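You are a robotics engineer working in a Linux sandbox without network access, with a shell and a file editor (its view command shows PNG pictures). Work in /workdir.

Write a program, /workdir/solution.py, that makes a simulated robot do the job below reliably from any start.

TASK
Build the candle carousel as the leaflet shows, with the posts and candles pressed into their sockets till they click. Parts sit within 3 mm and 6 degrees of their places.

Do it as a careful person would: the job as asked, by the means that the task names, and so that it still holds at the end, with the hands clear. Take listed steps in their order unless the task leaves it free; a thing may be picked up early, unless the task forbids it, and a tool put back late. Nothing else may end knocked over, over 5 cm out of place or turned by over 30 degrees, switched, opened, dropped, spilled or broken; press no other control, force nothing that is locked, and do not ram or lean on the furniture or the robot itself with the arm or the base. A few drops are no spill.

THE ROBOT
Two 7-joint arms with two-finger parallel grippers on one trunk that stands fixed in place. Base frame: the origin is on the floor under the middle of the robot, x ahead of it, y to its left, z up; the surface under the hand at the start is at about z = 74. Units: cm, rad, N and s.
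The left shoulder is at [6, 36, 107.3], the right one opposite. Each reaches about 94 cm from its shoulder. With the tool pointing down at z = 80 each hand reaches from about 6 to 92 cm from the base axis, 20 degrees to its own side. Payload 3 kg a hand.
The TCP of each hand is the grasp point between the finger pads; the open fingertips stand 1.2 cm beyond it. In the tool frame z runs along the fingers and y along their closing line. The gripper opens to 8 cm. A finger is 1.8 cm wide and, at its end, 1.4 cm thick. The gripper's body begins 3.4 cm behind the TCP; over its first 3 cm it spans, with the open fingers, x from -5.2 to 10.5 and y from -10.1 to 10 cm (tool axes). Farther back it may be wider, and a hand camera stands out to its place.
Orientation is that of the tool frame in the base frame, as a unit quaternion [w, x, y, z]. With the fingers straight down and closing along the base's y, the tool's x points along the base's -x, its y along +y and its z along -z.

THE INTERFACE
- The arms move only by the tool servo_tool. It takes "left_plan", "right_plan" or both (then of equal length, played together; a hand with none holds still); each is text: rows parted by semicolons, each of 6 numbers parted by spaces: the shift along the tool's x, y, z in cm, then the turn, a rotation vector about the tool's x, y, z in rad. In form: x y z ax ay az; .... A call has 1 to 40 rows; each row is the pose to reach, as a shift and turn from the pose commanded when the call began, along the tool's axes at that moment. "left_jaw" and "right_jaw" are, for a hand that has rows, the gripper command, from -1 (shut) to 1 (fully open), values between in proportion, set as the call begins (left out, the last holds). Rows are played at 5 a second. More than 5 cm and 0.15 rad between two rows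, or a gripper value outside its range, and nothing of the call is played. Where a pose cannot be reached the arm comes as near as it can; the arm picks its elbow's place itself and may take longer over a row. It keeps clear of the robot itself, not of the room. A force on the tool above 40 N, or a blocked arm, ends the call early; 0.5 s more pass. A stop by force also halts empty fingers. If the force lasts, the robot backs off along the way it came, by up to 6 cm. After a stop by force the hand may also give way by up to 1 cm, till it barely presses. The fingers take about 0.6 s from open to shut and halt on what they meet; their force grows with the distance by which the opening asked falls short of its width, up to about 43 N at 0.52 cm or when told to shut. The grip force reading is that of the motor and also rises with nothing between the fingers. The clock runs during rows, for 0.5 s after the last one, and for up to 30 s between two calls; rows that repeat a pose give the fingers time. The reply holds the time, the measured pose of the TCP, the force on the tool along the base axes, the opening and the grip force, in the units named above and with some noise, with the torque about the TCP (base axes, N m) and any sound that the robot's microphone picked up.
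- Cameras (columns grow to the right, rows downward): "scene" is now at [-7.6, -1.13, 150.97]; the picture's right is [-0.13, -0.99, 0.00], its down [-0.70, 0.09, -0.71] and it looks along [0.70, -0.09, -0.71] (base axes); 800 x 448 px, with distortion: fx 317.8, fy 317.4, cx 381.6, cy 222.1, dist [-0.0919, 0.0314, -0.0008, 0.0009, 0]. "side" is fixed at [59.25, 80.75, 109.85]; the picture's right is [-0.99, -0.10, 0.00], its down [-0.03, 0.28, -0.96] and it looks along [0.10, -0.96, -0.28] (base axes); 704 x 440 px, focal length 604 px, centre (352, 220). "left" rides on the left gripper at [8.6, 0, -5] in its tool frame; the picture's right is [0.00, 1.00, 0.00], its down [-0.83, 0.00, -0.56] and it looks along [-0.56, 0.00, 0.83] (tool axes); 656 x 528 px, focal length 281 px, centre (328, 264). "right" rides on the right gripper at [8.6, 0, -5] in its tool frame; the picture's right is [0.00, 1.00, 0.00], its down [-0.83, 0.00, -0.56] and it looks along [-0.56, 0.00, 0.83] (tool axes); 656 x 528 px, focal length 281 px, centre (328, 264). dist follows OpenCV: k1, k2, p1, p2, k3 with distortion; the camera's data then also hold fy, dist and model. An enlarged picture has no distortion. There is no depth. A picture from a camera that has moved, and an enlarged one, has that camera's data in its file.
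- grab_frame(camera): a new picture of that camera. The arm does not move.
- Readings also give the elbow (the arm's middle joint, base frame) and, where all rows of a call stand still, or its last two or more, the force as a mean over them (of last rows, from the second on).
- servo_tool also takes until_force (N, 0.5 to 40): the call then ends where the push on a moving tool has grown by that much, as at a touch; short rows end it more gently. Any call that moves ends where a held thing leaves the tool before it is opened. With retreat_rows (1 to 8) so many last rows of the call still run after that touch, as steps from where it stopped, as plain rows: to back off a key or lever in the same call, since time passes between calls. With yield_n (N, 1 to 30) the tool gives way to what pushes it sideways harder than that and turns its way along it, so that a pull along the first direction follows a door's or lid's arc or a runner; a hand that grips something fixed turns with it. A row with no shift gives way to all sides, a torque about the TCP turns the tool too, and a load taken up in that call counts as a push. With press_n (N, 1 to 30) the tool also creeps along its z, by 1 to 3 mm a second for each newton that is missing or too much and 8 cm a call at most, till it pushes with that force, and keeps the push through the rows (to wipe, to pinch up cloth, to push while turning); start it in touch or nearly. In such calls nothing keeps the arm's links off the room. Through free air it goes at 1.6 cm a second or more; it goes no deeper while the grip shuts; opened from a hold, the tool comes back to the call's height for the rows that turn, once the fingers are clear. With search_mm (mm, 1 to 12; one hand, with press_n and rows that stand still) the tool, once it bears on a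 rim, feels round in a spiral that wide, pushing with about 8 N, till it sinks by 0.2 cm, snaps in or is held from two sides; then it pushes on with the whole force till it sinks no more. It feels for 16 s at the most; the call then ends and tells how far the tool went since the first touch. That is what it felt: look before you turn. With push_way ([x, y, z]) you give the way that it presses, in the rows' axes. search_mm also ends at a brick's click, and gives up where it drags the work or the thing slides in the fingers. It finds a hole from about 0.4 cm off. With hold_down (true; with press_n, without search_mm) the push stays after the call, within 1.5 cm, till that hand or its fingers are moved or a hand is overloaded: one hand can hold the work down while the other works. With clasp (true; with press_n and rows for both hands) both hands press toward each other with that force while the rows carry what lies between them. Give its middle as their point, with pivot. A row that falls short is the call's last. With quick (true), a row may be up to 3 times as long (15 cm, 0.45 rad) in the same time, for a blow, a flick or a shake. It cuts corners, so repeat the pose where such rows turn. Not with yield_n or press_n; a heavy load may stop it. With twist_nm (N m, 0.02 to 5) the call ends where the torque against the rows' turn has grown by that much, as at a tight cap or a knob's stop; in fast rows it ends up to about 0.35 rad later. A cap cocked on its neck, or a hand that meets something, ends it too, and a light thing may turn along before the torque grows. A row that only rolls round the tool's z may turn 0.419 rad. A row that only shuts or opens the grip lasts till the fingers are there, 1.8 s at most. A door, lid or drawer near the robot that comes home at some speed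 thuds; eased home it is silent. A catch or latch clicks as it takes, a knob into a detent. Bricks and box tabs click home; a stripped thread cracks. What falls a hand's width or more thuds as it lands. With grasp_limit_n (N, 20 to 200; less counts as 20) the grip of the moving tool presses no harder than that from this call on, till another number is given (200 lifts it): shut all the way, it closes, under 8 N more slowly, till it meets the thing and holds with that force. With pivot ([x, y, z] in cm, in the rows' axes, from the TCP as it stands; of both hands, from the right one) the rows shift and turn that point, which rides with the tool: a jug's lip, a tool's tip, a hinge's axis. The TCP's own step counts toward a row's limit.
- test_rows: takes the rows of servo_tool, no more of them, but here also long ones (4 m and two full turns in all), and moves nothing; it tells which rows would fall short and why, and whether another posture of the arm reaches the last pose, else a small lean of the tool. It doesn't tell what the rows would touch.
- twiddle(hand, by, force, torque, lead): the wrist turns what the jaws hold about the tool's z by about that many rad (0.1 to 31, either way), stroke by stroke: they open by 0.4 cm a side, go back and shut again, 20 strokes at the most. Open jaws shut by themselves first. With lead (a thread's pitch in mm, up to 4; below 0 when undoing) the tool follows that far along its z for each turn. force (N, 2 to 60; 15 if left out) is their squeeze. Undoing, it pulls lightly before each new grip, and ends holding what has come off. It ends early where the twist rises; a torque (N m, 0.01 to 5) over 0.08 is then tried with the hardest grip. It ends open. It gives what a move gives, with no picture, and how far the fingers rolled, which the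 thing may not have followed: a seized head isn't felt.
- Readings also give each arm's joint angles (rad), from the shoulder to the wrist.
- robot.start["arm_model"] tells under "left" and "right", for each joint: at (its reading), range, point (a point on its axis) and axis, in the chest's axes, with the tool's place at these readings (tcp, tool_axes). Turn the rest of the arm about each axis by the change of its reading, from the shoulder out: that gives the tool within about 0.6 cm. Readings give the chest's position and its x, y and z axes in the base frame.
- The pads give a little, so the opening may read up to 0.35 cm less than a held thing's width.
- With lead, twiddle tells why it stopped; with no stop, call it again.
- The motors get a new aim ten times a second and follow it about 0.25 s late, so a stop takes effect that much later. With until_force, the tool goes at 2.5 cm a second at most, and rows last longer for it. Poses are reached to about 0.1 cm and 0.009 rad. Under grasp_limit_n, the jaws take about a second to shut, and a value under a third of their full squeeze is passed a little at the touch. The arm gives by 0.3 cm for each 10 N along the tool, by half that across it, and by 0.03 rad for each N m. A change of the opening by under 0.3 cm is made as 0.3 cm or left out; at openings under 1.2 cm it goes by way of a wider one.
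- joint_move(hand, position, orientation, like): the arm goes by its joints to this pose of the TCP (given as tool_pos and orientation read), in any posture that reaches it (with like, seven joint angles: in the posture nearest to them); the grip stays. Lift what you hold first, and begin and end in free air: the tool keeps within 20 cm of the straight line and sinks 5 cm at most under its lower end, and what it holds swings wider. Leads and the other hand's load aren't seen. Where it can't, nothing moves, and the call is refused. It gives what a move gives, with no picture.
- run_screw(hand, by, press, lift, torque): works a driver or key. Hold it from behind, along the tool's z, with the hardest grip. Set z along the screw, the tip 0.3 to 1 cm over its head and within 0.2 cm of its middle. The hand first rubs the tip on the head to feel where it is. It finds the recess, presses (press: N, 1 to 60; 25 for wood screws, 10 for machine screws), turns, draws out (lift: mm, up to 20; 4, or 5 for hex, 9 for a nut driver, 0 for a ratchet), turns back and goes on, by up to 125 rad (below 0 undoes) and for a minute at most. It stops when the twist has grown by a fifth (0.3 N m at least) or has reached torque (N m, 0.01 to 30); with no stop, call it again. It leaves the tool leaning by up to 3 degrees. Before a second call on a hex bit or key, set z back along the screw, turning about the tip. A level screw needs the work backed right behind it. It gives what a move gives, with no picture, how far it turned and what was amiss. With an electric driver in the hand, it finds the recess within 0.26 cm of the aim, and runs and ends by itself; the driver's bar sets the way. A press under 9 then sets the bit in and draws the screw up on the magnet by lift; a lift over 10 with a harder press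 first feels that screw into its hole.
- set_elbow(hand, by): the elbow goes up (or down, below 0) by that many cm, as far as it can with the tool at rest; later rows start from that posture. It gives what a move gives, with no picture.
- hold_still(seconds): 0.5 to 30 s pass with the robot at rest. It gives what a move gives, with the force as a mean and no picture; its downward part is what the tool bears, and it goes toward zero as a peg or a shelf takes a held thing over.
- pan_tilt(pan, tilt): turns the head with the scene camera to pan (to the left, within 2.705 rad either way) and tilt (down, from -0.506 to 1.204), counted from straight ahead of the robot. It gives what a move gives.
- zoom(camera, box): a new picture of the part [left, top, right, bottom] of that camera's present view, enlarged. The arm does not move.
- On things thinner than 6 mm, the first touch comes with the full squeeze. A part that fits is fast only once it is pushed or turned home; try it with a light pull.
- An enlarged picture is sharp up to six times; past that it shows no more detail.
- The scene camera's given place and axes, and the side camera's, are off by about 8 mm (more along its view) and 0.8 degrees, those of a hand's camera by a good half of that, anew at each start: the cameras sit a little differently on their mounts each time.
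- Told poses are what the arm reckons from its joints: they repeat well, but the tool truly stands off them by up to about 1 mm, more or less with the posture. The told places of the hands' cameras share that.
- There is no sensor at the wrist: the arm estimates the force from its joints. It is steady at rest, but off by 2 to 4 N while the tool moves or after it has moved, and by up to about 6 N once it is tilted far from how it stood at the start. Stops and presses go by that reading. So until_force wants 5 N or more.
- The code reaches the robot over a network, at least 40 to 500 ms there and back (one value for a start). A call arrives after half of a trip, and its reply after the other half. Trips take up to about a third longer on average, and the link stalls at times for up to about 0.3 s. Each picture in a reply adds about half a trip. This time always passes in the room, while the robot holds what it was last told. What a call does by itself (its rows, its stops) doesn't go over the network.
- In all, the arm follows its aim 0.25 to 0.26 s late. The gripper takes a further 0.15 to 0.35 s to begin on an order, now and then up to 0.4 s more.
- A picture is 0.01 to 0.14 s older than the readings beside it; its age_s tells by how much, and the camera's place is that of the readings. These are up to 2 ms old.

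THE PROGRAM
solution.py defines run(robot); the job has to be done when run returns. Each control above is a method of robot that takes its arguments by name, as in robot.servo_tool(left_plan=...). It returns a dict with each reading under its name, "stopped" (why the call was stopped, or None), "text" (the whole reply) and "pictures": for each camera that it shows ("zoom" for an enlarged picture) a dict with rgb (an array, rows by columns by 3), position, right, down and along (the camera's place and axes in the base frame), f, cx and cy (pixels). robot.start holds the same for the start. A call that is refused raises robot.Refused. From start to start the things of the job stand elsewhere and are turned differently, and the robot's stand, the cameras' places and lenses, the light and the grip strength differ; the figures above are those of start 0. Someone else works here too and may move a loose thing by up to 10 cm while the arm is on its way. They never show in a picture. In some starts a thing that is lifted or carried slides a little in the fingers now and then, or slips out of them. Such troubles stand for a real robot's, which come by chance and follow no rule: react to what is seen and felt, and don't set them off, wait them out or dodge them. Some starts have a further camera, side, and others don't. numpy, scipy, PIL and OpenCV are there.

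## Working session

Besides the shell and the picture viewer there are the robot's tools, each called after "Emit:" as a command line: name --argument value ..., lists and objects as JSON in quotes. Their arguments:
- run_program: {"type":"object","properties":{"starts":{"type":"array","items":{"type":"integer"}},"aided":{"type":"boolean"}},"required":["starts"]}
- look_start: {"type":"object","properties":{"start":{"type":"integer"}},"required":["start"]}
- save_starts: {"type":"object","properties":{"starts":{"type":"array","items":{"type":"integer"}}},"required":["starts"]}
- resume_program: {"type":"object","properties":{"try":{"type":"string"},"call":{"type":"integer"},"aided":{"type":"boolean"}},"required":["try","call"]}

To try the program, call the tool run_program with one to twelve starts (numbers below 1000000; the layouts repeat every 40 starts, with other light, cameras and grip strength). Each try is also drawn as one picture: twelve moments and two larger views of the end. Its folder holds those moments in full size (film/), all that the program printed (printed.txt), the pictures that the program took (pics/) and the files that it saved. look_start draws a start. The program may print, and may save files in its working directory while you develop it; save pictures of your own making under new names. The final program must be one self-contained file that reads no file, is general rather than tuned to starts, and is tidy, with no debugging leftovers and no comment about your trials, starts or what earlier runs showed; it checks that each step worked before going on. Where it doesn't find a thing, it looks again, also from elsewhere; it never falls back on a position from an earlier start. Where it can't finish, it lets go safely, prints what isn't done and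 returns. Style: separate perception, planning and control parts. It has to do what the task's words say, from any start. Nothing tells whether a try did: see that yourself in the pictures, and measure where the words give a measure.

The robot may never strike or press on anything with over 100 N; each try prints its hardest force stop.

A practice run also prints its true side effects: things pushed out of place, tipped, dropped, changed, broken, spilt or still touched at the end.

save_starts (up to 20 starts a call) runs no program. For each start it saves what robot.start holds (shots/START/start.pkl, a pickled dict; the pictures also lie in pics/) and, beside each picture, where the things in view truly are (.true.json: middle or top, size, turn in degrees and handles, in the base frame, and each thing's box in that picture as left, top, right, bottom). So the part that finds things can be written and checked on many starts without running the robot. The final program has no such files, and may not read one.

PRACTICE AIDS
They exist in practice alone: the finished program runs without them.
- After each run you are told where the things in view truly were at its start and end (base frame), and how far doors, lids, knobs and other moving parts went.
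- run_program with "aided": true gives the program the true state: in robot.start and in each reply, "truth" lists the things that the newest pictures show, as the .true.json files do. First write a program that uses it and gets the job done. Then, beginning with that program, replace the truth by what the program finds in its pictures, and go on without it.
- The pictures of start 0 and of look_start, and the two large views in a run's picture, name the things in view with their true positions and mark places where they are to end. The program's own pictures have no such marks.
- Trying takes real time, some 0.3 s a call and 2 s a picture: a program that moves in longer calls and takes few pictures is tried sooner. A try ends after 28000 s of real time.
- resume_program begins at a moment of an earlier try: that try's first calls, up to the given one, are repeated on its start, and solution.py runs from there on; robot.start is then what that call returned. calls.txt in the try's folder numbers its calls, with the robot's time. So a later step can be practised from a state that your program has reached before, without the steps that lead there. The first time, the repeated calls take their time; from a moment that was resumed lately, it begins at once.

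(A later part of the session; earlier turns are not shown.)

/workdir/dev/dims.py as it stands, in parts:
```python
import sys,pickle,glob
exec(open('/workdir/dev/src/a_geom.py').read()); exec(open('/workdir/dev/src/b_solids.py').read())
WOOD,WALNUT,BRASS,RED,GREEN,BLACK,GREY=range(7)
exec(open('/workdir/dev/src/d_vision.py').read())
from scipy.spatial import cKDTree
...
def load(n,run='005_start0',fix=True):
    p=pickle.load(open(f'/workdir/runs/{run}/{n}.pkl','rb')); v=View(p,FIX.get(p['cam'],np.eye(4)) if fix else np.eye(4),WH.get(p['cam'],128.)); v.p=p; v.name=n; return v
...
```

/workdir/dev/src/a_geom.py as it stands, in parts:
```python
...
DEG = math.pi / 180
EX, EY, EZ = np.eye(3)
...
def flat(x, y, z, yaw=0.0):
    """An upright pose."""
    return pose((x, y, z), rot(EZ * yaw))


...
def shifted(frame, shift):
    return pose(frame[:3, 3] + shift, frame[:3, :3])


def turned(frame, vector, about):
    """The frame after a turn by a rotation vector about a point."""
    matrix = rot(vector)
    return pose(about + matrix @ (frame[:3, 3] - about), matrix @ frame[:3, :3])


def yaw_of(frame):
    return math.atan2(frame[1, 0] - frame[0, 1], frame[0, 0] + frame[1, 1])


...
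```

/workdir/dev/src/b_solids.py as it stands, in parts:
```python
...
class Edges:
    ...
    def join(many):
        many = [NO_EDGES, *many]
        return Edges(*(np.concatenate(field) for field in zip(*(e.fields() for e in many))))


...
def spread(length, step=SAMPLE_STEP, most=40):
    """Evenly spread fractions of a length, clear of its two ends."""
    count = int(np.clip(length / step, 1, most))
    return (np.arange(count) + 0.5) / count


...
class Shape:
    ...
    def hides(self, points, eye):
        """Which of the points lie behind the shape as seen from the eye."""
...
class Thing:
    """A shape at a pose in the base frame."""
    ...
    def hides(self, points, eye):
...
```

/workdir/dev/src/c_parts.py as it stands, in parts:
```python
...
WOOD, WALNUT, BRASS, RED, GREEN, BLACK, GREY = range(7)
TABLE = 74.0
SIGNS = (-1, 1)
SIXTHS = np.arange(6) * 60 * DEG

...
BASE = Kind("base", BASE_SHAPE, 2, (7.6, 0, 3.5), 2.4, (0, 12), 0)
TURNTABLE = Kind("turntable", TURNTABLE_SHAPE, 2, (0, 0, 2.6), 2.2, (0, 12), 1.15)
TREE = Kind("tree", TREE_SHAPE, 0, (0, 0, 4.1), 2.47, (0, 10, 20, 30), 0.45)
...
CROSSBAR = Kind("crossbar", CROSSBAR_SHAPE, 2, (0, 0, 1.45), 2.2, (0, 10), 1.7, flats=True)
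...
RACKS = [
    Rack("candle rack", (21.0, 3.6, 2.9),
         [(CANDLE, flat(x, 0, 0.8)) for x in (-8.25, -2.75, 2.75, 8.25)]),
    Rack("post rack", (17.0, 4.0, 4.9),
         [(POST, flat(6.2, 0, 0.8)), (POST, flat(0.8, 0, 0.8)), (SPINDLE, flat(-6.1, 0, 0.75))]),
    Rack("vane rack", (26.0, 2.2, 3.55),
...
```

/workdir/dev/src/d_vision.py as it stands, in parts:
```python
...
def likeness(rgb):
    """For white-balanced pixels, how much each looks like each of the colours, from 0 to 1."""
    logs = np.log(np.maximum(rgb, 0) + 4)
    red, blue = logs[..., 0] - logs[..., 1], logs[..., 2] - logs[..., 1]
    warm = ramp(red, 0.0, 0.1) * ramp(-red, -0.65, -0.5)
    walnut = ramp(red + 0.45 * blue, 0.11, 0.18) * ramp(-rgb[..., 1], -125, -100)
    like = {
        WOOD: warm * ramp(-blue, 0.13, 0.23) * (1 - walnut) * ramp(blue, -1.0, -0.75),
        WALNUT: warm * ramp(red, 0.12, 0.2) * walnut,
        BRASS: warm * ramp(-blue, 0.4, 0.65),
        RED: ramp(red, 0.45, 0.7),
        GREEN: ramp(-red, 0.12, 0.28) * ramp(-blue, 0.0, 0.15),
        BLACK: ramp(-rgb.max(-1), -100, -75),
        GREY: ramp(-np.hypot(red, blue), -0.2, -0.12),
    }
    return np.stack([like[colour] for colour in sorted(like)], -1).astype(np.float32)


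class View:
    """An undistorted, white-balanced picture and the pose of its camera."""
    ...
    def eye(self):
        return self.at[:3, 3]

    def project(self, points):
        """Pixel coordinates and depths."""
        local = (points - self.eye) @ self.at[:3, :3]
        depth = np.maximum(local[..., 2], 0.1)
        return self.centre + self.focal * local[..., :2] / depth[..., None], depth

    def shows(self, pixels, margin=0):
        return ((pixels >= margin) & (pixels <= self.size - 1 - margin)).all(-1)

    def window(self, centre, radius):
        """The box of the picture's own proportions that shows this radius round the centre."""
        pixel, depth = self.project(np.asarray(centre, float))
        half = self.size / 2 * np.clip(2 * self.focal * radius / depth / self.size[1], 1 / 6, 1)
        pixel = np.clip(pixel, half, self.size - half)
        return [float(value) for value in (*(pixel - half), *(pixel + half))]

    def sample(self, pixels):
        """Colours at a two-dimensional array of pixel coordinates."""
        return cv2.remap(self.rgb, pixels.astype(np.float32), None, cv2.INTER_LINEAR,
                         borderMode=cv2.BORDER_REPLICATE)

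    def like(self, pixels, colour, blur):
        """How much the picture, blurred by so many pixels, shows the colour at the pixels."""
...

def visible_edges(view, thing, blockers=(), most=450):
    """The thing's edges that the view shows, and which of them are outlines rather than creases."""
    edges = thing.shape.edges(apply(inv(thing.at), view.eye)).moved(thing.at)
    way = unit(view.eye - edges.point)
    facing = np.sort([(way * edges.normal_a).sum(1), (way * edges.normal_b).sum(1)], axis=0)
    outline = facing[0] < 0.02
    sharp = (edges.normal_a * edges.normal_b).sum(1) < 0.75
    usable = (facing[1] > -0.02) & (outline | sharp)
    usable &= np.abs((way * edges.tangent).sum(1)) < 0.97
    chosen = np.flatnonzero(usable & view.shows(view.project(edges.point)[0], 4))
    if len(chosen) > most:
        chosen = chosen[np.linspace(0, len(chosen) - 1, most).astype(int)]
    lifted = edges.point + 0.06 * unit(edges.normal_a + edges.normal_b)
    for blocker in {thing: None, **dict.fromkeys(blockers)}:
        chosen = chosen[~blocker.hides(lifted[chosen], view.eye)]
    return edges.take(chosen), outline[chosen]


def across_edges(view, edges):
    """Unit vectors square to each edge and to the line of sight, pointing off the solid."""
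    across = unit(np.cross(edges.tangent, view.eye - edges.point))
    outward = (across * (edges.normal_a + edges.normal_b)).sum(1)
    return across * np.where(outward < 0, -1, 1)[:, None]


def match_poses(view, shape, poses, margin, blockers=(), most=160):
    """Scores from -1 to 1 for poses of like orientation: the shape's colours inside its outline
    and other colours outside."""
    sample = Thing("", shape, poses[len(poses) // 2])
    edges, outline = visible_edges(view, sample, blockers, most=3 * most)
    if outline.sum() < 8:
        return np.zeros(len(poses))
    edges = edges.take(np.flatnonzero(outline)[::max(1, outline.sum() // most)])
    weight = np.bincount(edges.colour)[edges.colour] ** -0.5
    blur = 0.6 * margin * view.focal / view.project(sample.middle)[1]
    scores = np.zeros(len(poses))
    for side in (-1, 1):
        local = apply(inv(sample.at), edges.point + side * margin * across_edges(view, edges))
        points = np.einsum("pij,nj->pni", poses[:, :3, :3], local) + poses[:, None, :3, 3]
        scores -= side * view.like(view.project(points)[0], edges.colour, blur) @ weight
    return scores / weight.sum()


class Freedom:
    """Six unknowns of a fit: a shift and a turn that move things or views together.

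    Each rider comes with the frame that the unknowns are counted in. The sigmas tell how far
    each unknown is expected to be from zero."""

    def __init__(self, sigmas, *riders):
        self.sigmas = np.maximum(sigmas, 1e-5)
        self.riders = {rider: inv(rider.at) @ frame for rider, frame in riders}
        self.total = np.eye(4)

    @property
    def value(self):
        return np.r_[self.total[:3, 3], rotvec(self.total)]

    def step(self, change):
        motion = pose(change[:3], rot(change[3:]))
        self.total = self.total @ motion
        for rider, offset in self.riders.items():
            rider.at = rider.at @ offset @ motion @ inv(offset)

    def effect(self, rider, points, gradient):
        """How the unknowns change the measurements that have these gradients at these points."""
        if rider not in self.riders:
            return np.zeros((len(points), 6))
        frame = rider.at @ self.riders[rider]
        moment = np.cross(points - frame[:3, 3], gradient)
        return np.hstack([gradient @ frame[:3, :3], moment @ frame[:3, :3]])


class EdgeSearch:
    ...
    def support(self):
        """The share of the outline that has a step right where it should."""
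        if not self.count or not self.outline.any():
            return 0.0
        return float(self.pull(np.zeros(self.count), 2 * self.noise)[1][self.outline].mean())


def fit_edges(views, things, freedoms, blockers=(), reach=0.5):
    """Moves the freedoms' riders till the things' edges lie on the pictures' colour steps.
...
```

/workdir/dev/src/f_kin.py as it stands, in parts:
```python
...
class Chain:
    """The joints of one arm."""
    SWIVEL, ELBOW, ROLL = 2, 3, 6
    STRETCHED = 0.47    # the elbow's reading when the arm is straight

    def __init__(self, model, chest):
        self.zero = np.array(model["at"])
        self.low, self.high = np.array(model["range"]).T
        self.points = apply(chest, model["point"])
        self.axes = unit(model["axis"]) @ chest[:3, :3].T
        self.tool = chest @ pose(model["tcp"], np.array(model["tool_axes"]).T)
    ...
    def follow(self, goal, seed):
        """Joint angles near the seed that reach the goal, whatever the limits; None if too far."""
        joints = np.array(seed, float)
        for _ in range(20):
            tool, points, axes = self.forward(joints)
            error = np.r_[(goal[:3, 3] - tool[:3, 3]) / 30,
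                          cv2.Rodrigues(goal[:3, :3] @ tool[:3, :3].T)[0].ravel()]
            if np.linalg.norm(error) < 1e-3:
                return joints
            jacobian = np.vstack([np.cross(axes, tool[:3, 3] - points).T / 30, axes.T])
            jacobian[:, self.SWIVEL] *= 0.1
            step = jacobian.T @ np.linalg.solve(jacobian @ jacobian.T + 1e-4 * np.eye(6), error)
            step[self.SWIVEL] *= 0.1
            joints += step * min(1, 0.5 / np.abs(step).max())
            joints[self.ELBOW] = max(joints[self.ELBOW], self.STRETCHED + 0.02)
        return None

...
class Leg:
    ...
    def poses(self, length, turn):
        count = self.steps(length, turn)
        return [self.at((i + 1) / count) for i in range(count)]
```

View /workdir/view/a.png

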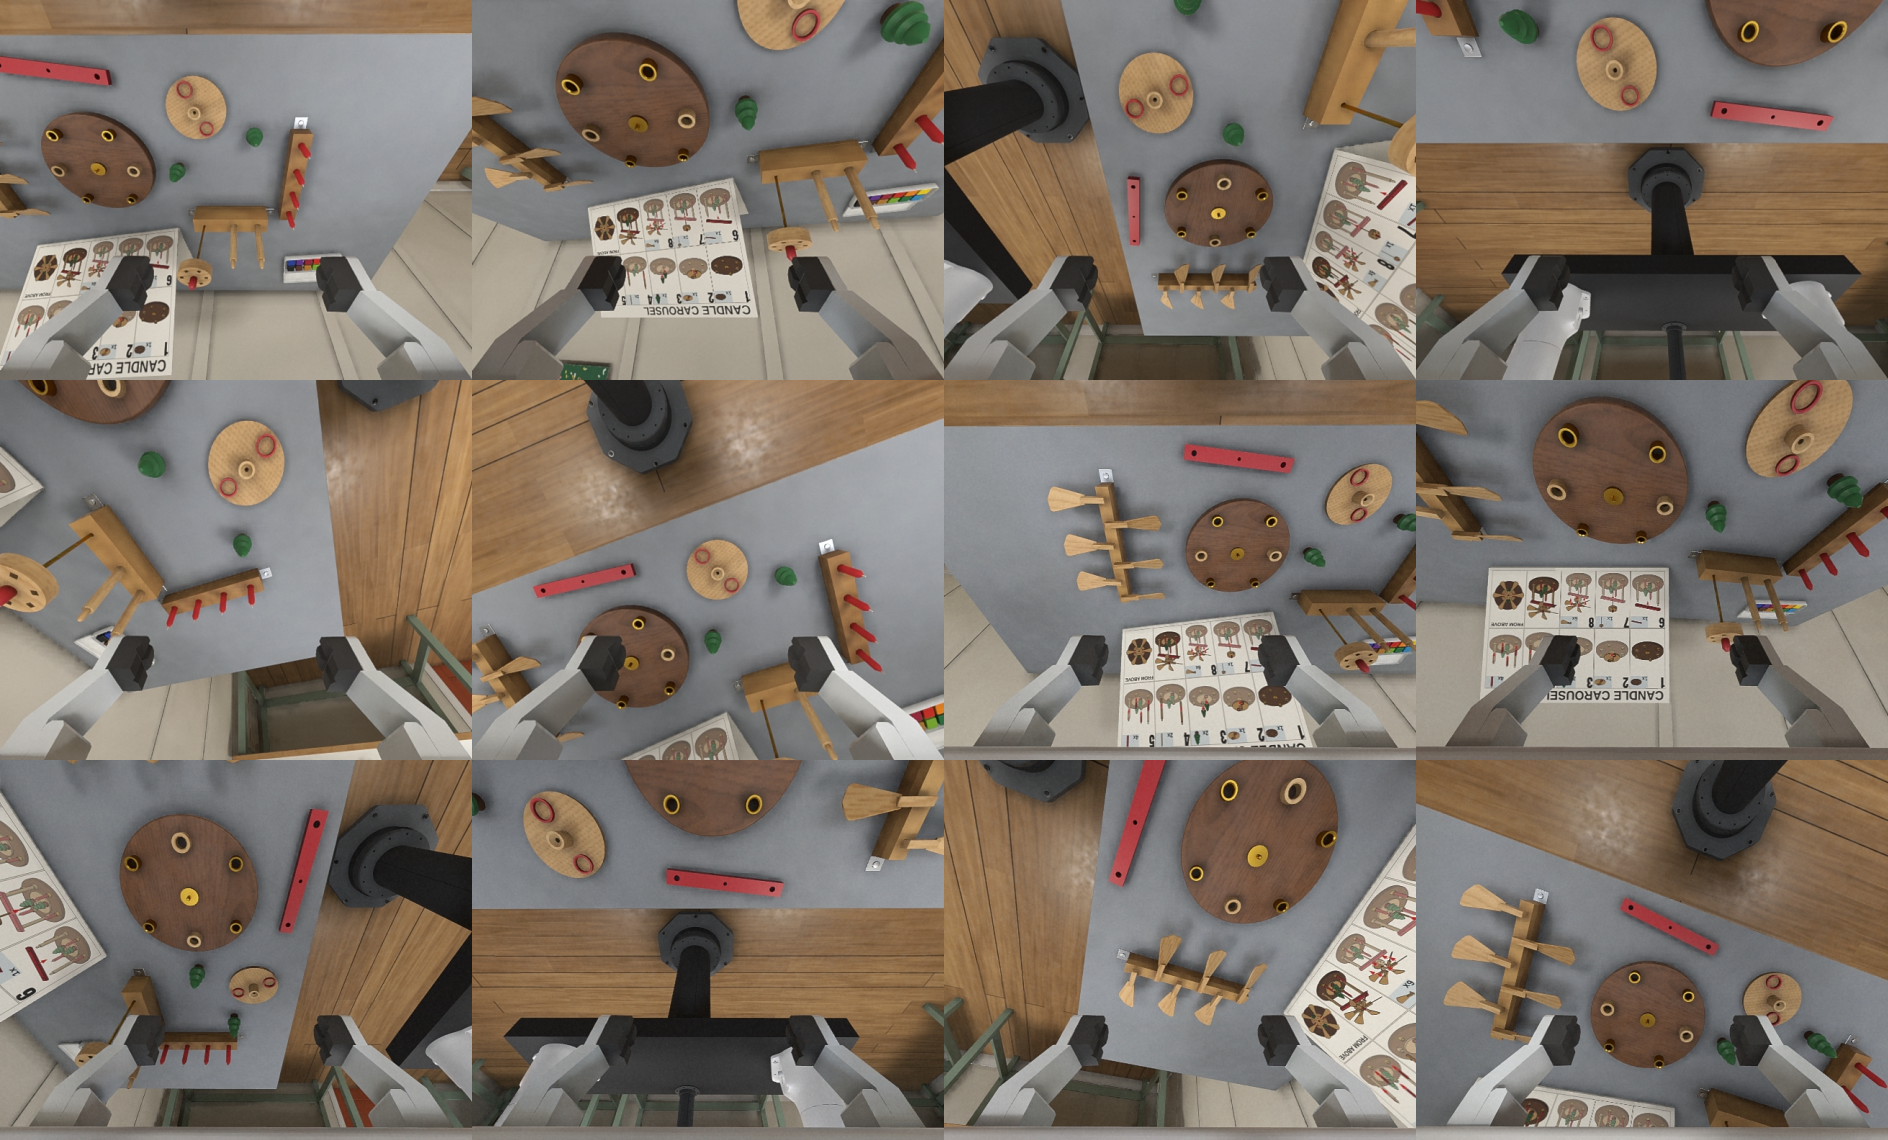

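```bash
cd /workdir; python3 - <<'E'
p='/workdir/dev/src/d_vision.py'; s=open(p).read()
a=s.index('def match_poses'); b=s.index('class Freedom')
s=s[:a]+'''def some(indices, most):
    """At most so many of the indices, evenly spread."""
    return indices[np.linspace(0, len(indices) - 1, min(most, len(indices))).astype(int)]


class Template:
    """Points that a view should show in the colours of some things, and points beside the things
    that it should not."""

    def __init__(self, view, things, margin, blockers=()):
        self.view = view
        self.blur = 0.6 * margin * view.focal / view.project(things[0].middle)[1]
        points, colours, sides = [], [], []
        most = 400 // len(things)
        for thing in things:
            edges, outline = visible_edges(view, thing, [*things, *blockers], most)
            points.append((edges.point + margin * across_edges(view, edges))[outline])
            colours.append(edges.colour[outline])
            sides.append(np.full(outline.sum(), -1))
            own = thing.shape.colours
            chosen = np.concatenate([some(np.flatnonzero(own == c), most // 2) for c in set(own)])
            cloud = thing.cloud
            for blocker in (*things, *blockers):
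                chosen = chosen[~blocker.hides(cloud[chosen], view.eye)]
            points.append(cloud[chosen])
            colours.append(own[chosen])
            sides.append(np.ones(len(chosen), int))
        self.points, self.colours, sides = map(np.concatenate, (points, colours, sides))
        group = 2 * self.colours + (sides > 0)
        self.weights = sides / np.maximum(np.bincount(group)[group], 12) / max(len(set(self.colours)), 1)

    def scores(self, shifts):
        """From -1 to 1, how well the picture shows the things at each of these shifts."""
        pixels = self.view.project(self.points + np.asarray(shifts)[:, None])[0]
        return self.view.like(pixels, self.colours, self.blur) @ self.weights


def grid(xs, ys, step):
    """Level shifts that cover these ranges."""
    steps = [np.linspace(low, high, round((high - low) / step) + 1) for low, high in (xs, ys)]
    return np.array([(x, y, 0.0) for x in steps[0] for y in steps[1]])


def best_match(views, build, poses, shifts, margin, blockers=()):
    """The score and the pose of the best match among the poses, each tried at all the shifts.

    build(pose) gives the things to look for."""
    scores = np.array([np.mean([Template(view, build(at), margin, blockers).scores(shifts)
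                                for view in views], axis=0) for at in poses])
    which, shift = np.unravel_index(scores.argmax(), scores.shape)
    return scores.max(), shifted(poses[which], shifts[shift])


def scan(view, build, rest, period, area, count):
    """The best few places of an area of the table for things that lie as rest does, turned about
    the vertical. They look the same after a turn by period; 0 stands for any turn."""
    first = build(rest)[0]
    radius = np.linalg.norm(first.cloud[:, :2], axis=1).max()
    yaws = np.arange(0, period, min(2.0 / radius, 0.5)) if period else [0.0]
    places = grid(*area, 1.0)
    colour = np.bincount(first.shape.colours).argmax()
    pixels, depth = view.project(places + first.middle[2] * EZ)
    blur = np.median(view.focal / depth) * min(radius, 4) / 2
    places = places[view.like(pixels, colour, blur) > 0.15]
    found = []
    cells = np.floor(places / 18)
    for cell in np.unique(cells, axis=0):
        inside = places[(cells == cell).all(1)]
        middle = inside.mean(0)
        for yaw in yaws:
            at = flat(*middle, yaw) @ rest
            scores = Template(view, build(at), 0.8).scores(inside - middle)
            found += [(scores[i], shifted(at, inside[i] - middle)) for i in scores.argsort()[-9:]]
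    chosen = []
    for _, at in sorted(found, key=lambda match: -match[0]):
        if len(chosen) < count and all(math.dist(at[:3, 3], other[:3, 3]) > 3 for other in chosen):
            chosen.append(at)
    turns = np.linspace(-1.2, 1.2, 7) * (yaws[1] if period else 0)
    return [best_match([view], build, [turned(at, turn * EZ, at[:3, 3] * (1, 1, 0)) for turn in set(turns)],
                       grid((-1.2, 1.2), (-1.2, 1.2), 0.3), 0.35) for at in chosen]


'''+s[b:]
s=s.replace('''    if len(chosen) > most:
        chosen = chosen[np.linspace(0, len(chosen) - 1, most).astype(int)]
''','').replace("chosen = np.flatnonzero(usable & view.shows(view.project(edges.point)[0], 4))","chosen = some(np.flatnonzero(usable & view.shows(view.project(edges.point)[0], 4)), most)")
a=s.index('def some('); b=s.index('class Template'); some=s[a:b]; s=s[:a]+s[b:]
s=s.replace('def visible_edges',some+'def visible_edges')
s=s.replace('def visible_edges','def visible_edges',1)
s=s.replace('''def some(''','''def table_colour(view):
    """The colour of the bare table, which fills most of the work area in the view."""
    pixels = view.project(grid(*WORK_AREA, 0.7) + TABLE * EZ)[0]
    colours = view.sample(pixels[view.shows(pixels)][None])[0]
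    middle = np.median(colours, axis=0)
    for spread_of_table in (0.3, 0.2, 0.12):
        ratio = np.log((colours + 1) / middle)
        near = np.abs(ratio - 0.6 * ratio.mean(1, keepdims=True)).max(1) < spread_of_table
        middle = np.median(colours[near], axis=0)
    return middle


def some(''',1)
open(p,'w').write(s)
p='/workdir/dev/src/c_parts.py'; s=open(p).read()
s=s.replace("TABLE = 74.0\n","TABLE = 74.0\nWORK_AREA = (54, 94), (-45, 45)    # what the arms can reach of the table, in x and y\n")
open(p,'w').write(s)
p='/workdir/dev/src/f_kin.py'; s=open(p).read()
s=s.replace("            jacobian[:, self.SWIVEL] *= 0.1\n","").replace("            step[self.SWIVEL] *= 0.1\n","").replace("SWIVEL, ELBOW, ROLL = 2, 3, 6","ELBOW, ROLL = 3, 6")
open(p,'w').write(s)
E
cat > dev/off.py <<'E'
import sys,pickle,glob,time,json
for _f in ('a_geom','b_solids','c_parts','d_vision','f_kin'): exec(open(f'/workdir/dev/src/{_f}.py').read())
np.set_printoptions(suppress=True,precision=2,linewidth=200)
def draw(v,things,blockers=(),sc=1,label=''):
    im=cv2.resize(np.clip(v.rgb,0,255).astype(np.uint8)[...,::-1].copy(),None,fx=sc,fy=sc,interpolation=cv2.INTER_CUBIC if sc>=1 else cv2.INTER_AREA)
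    for t in things:
        e,o=visible_edges(v,t,[*things,*blockers],most=3000)
        for (x,y),k in zip(v.project(e.point)[0],o): cv2.circle(im,(int(((x+.5)*sc-.5)*16),int(((y+.5)*sc-.5)*16)),12,(255,255,0) if k else (255,0,0),-1,cv2.LINE_AA,4)
    cv2.putText(im,label,(4,14),0,.5,(0,255,255),1)
    return im
def sheet(ims,out='/workdir/view/a.png',nc=3):
    h=max(i.shape[0] for i in ims); w=max(i.shape[1] for i in ims); nc=min(nc,len(ims))
    M=np.zeros((h*((len(ims)+nc-1)//nc),w*nc,3),np.uint8)
    for k,i in enumerate(ims): M[k//nc*h:k//nc*h+i.shape[0],k%nc*w:k%nc*w+i.shape[1]]=i
    cv2.imwrite(out,M)
E
cat > dev/t1.py <<'E'
exec(open('/workdir/dev/off.py').read())
for s in map(int,sys.argv[1:]):
    d=pickle.load(open(f'/workdir/runs/006_start{s}/survey.pkl','rb'))
    W={p['side']:table_colour(View(p)) for p in (d[0],d[6])}; print('start',s,W)
    V=[View(p,white=W[p['side']]) for p in d]
    for name,build,period,cnt in [(k.name,(lambda at,k=k:[Thing(k.shape,at)]),2*math.pi/k.folds if k.folds else 0,3) for k in(BASE,TURNTABLE,CROSSBAR,TREE)]+[(r.name,r.filled,2*math.pi,2) for r in RACKS]:
        t0=time.time()
        F=[[(round(sc,2),*np.round(at[:2,3],1).tolist(),round(yaw_of(at)/DEG)) for sc,at in scan(v,build,flat(0,0,TABLE),period,WORK_AREA,cnt)] for v in (V[0],V[6])]
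        print('  ',name,'%.1fs'%(time.time()-t0),str(F).replace('np.float64','').replace('np.float32',''))
E
python3 dev/t1.py 0 3
```

```text
start 0 {'left': array([129.97, 125.49, 123.65], dtype=float32), 'right': array([126.32, 115.21, 108.92], dtype=float32)}
   base 1.9s [[((0.64), 76.7, -5.3, 81), ((0.3), 73.4, -4.0, 53), ((0.24), 80.1, -5.0, 108)], [((0.6), 77.0, -5.7, 81), ((0.26), 74.9, -5.2, 66), ((0.25), 79.8, -5.6, 104)]]
   turntable 0.9s [[((0.27), 65.0, 21.3, 106), ((0.16), 77.0, 34.3, 106), ((0.14), 83.0, 34.3, 106)], [((0.12), 85.7, 33.8, 85), ((0.27), 65.0, 20.3, 106), ((0.16), 89.7, 32.0, -165)]]
   crossbar 0.4s [[((0.56), 58.4, -2.0, 87), ((0.47), 58.4, -4.8, 87), ((0.41), 58.7, 0.8, 87)], [((0.55), 59.0, -2.3, 92), ((0.42), 59.0, -4.8, 92), ((0.42), 59.0, 0.8, 92)]]
   tree 0.1s [[((0.23), 77.0, 24.3, 0), ((0.24), 78.7, 19.3, 0)], [((0.34), 76.7, 23.3, 0), ((0.31), 78.3, 18.0, 0), ((0.07), 77.3, 16.2, 0)]]
   candle rack 6.6s [[((0.58), 79.0, 32.0, 0), ((0.44), 73.4, 32.0, 179)], [((0.33), 73.0, -34.7, 108), ((0.27), 88.0, 19.7, -82)]]
   post rack 5.2s [[((0.36), 89.0, 18.3, 87), ((0.36), 60.7, 17.1, 52)], [((0.41), 88.7, 17.7, 92), ((0.38), 54.3, -9.0, 118)]]
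   vane rack 11.6s [[((0.22), 94.9, 19.6, 100), ((0.19), 94.6, 13.0, 84)], [((0.58), 75.3, -33.7, 0), ((0.36), 84.0, -34.0, 0)]]
start 3 {'left': array([132.84, 134.72, 137.39], dtype=float32), 'right': array([124.47, 127.19, 131.15], dtype=float32)}
   base 1.7s [[((0.64), 75.3, -8.3, 89), ((0.27), 79.0, -9.7, 60), ((0.24), 72.0, -10.3, 121)], [((0.66), 76.3, -8.0, 89), ((0.28), 73.0, -9.0, 117), ((0.25), 80.3, -9.0, 60)]]
   turntable 0.9s [[((0.38), 64.0, 12.7, 115), ((0.16), 76.4, 34.7, 106), ((0.12), 92.0, 23.0, 161)], [((0.45), 65.0, 12.7, 115), ((0.18), 92.3, 35.4, 178), ((0.17), 90.6, 33.0, 178)]]
   crossbar 0.4s [[((0.56), 58.0, -10.3, 82), ((0.43), 58.3, -7.2, 82), ((0.29), 85.4, 34.0, 178)], [((0.54), 59.0, -10.0, 82), ((0.4), 59.4, -6.2, 84), ((0.46), 58.9, -12.8, 84)]]
   tree 0.1s [[((0.44), 68.3, 23.6, 0), ((0.26), 76.0, 7.7, 0)], [((0.34), 76.7, 8.0, 0), ((0.27), 69.6, 23.3, 0), ((0.09), 68.6, 21.2, 0)]]
   candle rack 6.3s [[((0.58), 78.4, 32.4, 179), ((0.48), 73.0, 32.6, 179)], [((0.33), 73.7, -33.7, 103), ((0.29), 60.3, 11.3, -177)]]
   post rack 5.1s [[((0.41), 88.7, 18.7, 92), ((0.4), 94.3, 16.0, 34)], [((0.34), 54.0, -13.3, 118), ((0.45), 92.8, 18.6, 63)]]
   vane rack 11.8s [[((0.2), 91.4, 26.0, -61), ((0.22), 95.2, 18.3, -65)], [((0.58), 75.7, -33.3, 0), ((0.34), 84.7, -33.3, -179)]]
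```

```bash
cd /workdir; python3 - <<'E'
p='/workdir/dev/src/d_vision.py'; s=open(p).read()
a=s.index('def scan('); b=s.index('class Freedom')
s=s[:a]+'''def apart(matches, count, distance):
    """The best few of these scored poses that are not at the same place."""
    chosen = []
    for score, at in sorted(matches, key=lambda match: -match[0]):
        if len(chosen) < count and all(math.dist(at[:3, 3], other[:3, 3]) > distance
                                       for _, other in chosen):
            chosen.append((score, at))
    return chosen


def scan(view, shape, rest, period, area, count):
    """The likeliest places in an area of the table for a shape that lies as rest does, turned
    about the vertical. It looks the same after a turn by period; 0 stands for any turn."""
    sample = Thing(shape, rest)
    radius = np.linalg.norm(sample.cloud[:, :2], axis=1).max()
    yaws = np.arange(0, period, min(1.6 / radius, 0.5)) if period else [0.0]
    places = grid(*area, 1.0)
    pixels, depth = view.project(places + sample.middle[2] * EZ)
    blur = np.median(view.focal / depth) * 0.6
    places = places[view.like(pixels, np.bincount(shape.colours).argmax(), blur) > 0.1]
    matches = []
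    cells = np.floor(places / 18)
    for cell in np.unique(cells, axis=0):
        inside = places[(cells == cell).all(1)]
        middle = inside.mean(0)
        for yaw in yaws:
            at = flat(*middle, yaw) @ rest
            scores = Template(view, [Thing(shape, at)], 0.8).scores(inside - middle)
            matches += [(scores[i], shifted(at, inside[i] - middle)) for i in scores.argsort()[-12:]]
    return [at for _, at in apart(matches, count, 3)]


def confirm(views, build, at, margin, turns=(-0.06, 0, 0.06)):
    """The score and the pose of the best match near a pose, in the views that show it best."""
    cloud = build(at)[0].cloud[::20]
    ranked = sorted(views, key=lambda view: -view.merit(cloud))[:4]
    shifts = grid((-1.2, 1.2), (-1.2, 1.2), 0.4)
    return best_match(ranked, build, [turned(at, turn * EZ, at[:3, 3]) for turn in turns], shifts,
                      margin)


'''+s[b:]
s=s.replace('''    def window(self''','''    def merit(self, points):
        """How well the view shows these points: whole, large and clear of its own fingers."""
        pixels, depth = self.project(points)
        slope = np.abs(pixels - self.centre) / self.focal
        fingers = (pixels[:, 1] > self.centre[1] + 0.3 * self.focal) & (slope[:, 0] > 0.3)
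        return np.mean(self.shows(pixels) & ~fingers) ** 4 * np.mean(self.focal / depth) ** 0.5

    def window(self''')
open(p,'w').write(s)
E
cat > dev/t1.py <<'E'
exec(open('/workdir/dev/off.py').read())
def fmt(ms): return ' '.join('%.2f(%.1f %.1f %.0f)'%(sc,*at[:2,3],yaw_of(at)/DEG) for sc,at in ms)
for s in map(int,sys.argv[1:]):
    d=pickle.load(open(f'/workdir/runs/006_start{s}/survey.pkl','rb'))
    W={p['side']:table_colour(View(p)) for p in (d[0],d[6])}; print('start',s)
    V=[View(p,white=W[p['side']]) for p in d]
    things=[]; t0=time.time()
    for k,n in((BASE,1),(TURNTABLE,1),(CROSSBAR,1),(TREE,2)):
        C=[at for v in (V[0],V[6]) for at in scan(v,k.shape,flat(0,0,TABLE),2*math.pi/k.folds if k.folds else 0,WORK_AREA,n+1)]
        M=apart([confirm(V,lambda at:[Thing(k.shape,at)],at,.6) for at in C],n+1,3)
        print('  ',k.name,fmt(M)); things+=[Thing(k.shape,at) for _,at in M[:n]]
    t1=time.time()
    mounts=[Freedom([.4]*3+[.01]*3,*[(v,v.at) for v in vs]) for vs in(V[:6],V[6:])]
    F=mounts+[Freedom([1,1,.02,0,0,.1],(t,t.at)) for t in things]+[Freedom([.04]*3+[.001]*3,(v,v.at)) for v in V]
    fit_edges(V,things,F,reach=1.5); S,cov=fit_edges(V,things,F,reach=.5)
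    print('   mounts',[np.r_[m.value[:3],m.value[3:]/DEG] for m in mounts],'sd',np.sqrt(np.diag(cov))[:6]*[1,1,1,57,57,57])
    print('   things',fmt([(np.mean([x.support() for x in S if x.thing is t]),t.at) for t in things]))
    t2=time.time()
    for r in RACKS:
        C=[at@flat(0,0,0,a) for v in (V[0],V[6]) for at in scan(v,r.shape,flat(0,0,TABLE),math.pi,WORK_AREA,3) for a in(0,math.pi)]
        M=apart([confirm(V,r.filled,at,.4) for at in C],3,3); print('  ',r.name,fmt(M))
    print('   time %.1f %.1f %.1f'%(t1-t0,t2-t1,time.time()-t2))
print(pickle.load(open('/workdir/dev/fix0.pkl','rb')))
E
python3 dev/t1.py 0 3 4
```

```text
start 0
   base 0.58(77.0 -5.2 82) 0.22(73.6 -4.0 54)
   turntable 0.25(65.0 21.4 102) 0.12(86.8 34.6 81)
   crossbar 0.44(58.6 -2.0 89)
   tree 0.34(78.8 19.2 -3) 0.28(77.4 24.4 3) 0.00(76.2 15.8 3)
   mounts [array([ 0.3 , -0.25, -0.21, -0.3 , -0.07, -0.53]), array([-0.01, -0.17, -0.66, -0.04,  0.49,  0.3 ])] sd [0.03 0.03 0.02 0.05 0.05 0.06]
   things 0.83(76.8 -5.1 83) 0.79(64.8 21.5 103) 0.89(58.4 -1.9 90) 0.73(78.6 19.5 -3) 0.78(76.9 24.7 3)
   candle rack 0.58(78.6 32.4 180) 0.26(88.6 20.2 -94) 0.24(73.2 -34.8 100)
   post rack 0.38(89.0 18.6 91) 0.08(88.2 25.0 -26) 0.06(77.0 31.2 -177)
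   vane rack 0.51(75.2 -33.6 180) 0.11(93.2 19.4 -85) 0.05(92.2 15.0 -85)
   time 3.9 1.6 5.5
start 3
   base 0.45(75.4 -8.0 90) 0.18(79.0 -8.8 60)
   turntable 0.24(64.4 12.6 115) 0.10(89.6 31.8 166)
   crossbar 0.48(57.8 -10.4 83) 0.27(58.6 -6.2 79)
   tree 0.25(68.8 23.4 3) 0.24(76.2 8.0 3)
   mounts [array([ 0.12,  0.01,  0.34, -0.36, -0.26, -0.09]), array([-0.14, -0.1 , -0.51,  0.61, -0.19, -0.01])] sd [0.03 0.03 0.02 0.05 0.05 0.05]
   things 0.86(75.5 -8.3 90) 0.83(64.4 12.8 115) 0.91(58.2 -10.4 83) 0.86(68.7 23.4 3) 0.83(76.1 7.8 3)
   candle rack 0.59(78.6 32.4 180) 0.27(88.8 20.6 -89) 0.24(73.2 -34.8 100)
   post rack 0.45(89.0 18.6 91) 0.09(92.8 27.8 39) 0.06(77.0 31.2 -177)
   vane rack 0.55(75.2 -33.6 0) 0.04(90.2 20.6 -78) 0.03(79.2 31.6 0)
   time 4.5 2.0 5.7
start 4
   base 0.56(78.2 -8.0 107) 0.22(81.6 -6.0 136)
   turntable 0.19(66.0 18.6 132) 0.11(78.8 35.8 102)
   crossbar 0.43(60.2 -9.2 89) 0.32(59.8 -6.2 89)
   tree 0.26(81.2 17.0 -3) 0.25(80.6 24.0 -3) 0.00(78.6 13.4 -3)
   mounts [array([ 0.12, -0.6 ,  0.5 ,  0.17, -0.45,  0.25]), array([ 0.15,  0.22, -0.64,  0.2 ,  0.25, -0.7 ])] sd [0.03 0.03 0.02 0.04 0.05 0.05]
   things 0.86(77.9 -7.7 107) 0.81(66.0 18.5 126) 0.94(60.0 -9.0 90) 0.86(80.9 16.9 -3) 0.78(80.0 23.6 -3)
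   candle rack 0.57(78.6 32.4 180) 0.26(89.0 20.8 -89) 0.26(82.0 -34.8 103)
   post rack 0.40(89.4 18.6 91) 0.08(88.2 25.0 -26) 0.06(77.0 31.2 -177)
   vane rack 0.56(75.2 -33.6 0) 0.08(93.2 16.8 -85) 0.07(91.2 20.6 -78)
   time 4.4 1.7 5.9
{'right': array([[ 1.  , -0.01,  0.01,  0.03],
       [ 0.01,  1.  ,  0.  , -0.27],
       [-0.01, -0.  ,  1.  , -0.61],
       [ 0.  ,  0.  ,  0.  ,  1.  ]]), 'left': array([[ 1.  ,  0.01, -0.  ,  0.31],
       [-0.01,  1.  ,  0.01, -0.28],
       [ 0.  , -0.01,  1.  , -0.09],
       [ 0.  ,  0.  ,  0.  ,  1.  ]])}
```

```bash
cd /workdir; cat > dev/t2.py <<'E'
exec(open('/workdir/dev/off.py').read())
for a,b in(('tree_a','racks_a'),('candle_a','racks_b'),('hub_b','racks_d'),('vane_a','vane_all'),('vane_held_z','vane_held')):
    Z,W=[View(pickle.load(open(f'/workdir/runs/005_start0/{n}.pkl','rb'))) for n in(a,b)]
    u,v=np.meshgrid(np.arange(656.),np.arange(528.)); rays=np.dstack([(u-Z.centre[0])/Z.focal,(v-Z.centre[1])/Z.focal,u*0+1])@Z.at[:3,:3].T
    w=W.sample(W.project(Z.eye+rays*20)[0]).mean(2); k=Z.focal/W.focal
    z=cv2.GaussianBlur(Z.rgb.mean(2),(0,0),k*.7)
    M=np.eye(2,3,dtype=np.float32); cc,M=cv2.findTransformECC(z,w.astype(np.float32),M,cv2.MOTION_AFFINE)
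    print(a,k,cc,(M@[328,264,1]-[328,264])/k,M[:,:2].ravel()-[1,0,0,1],Z.centre,Z.at[:3,2]-W.at[:3,2])
E
python3 dev/t2.py
```

```text
tree_a 4.616179615110477 0.9865465097155843 [0.06 0.18] [ 0.   -0.   -0.01 -0.01] [326.3 271.6] [0. 0. 0.]
candle_a 4.240199572344975 0.9940641069052277 [-0.04  0.04] [-0. -0. -0. -0.] [211.9 393. ] [0. 0. 0.]
hub_b 4.1913756236635775 0.9915904243732852 [0.02 0.  ] [ 0.  0.  0. -0.] [332.3 316.1] [ 0. -0.  0.]
vane_a 2.500712758374911 0.9919388227967171 [-0.09  0.15] [0. 0. 0. 0.] [324.4 259.4] [-0. -0. -0.]
vane_held_z 3.8677833214540267 0.9956431966141616 [-0.07  0.13] [-0. -0.  0. -0.] [327.5 -34.9] [ 0. -0. -0.]
```

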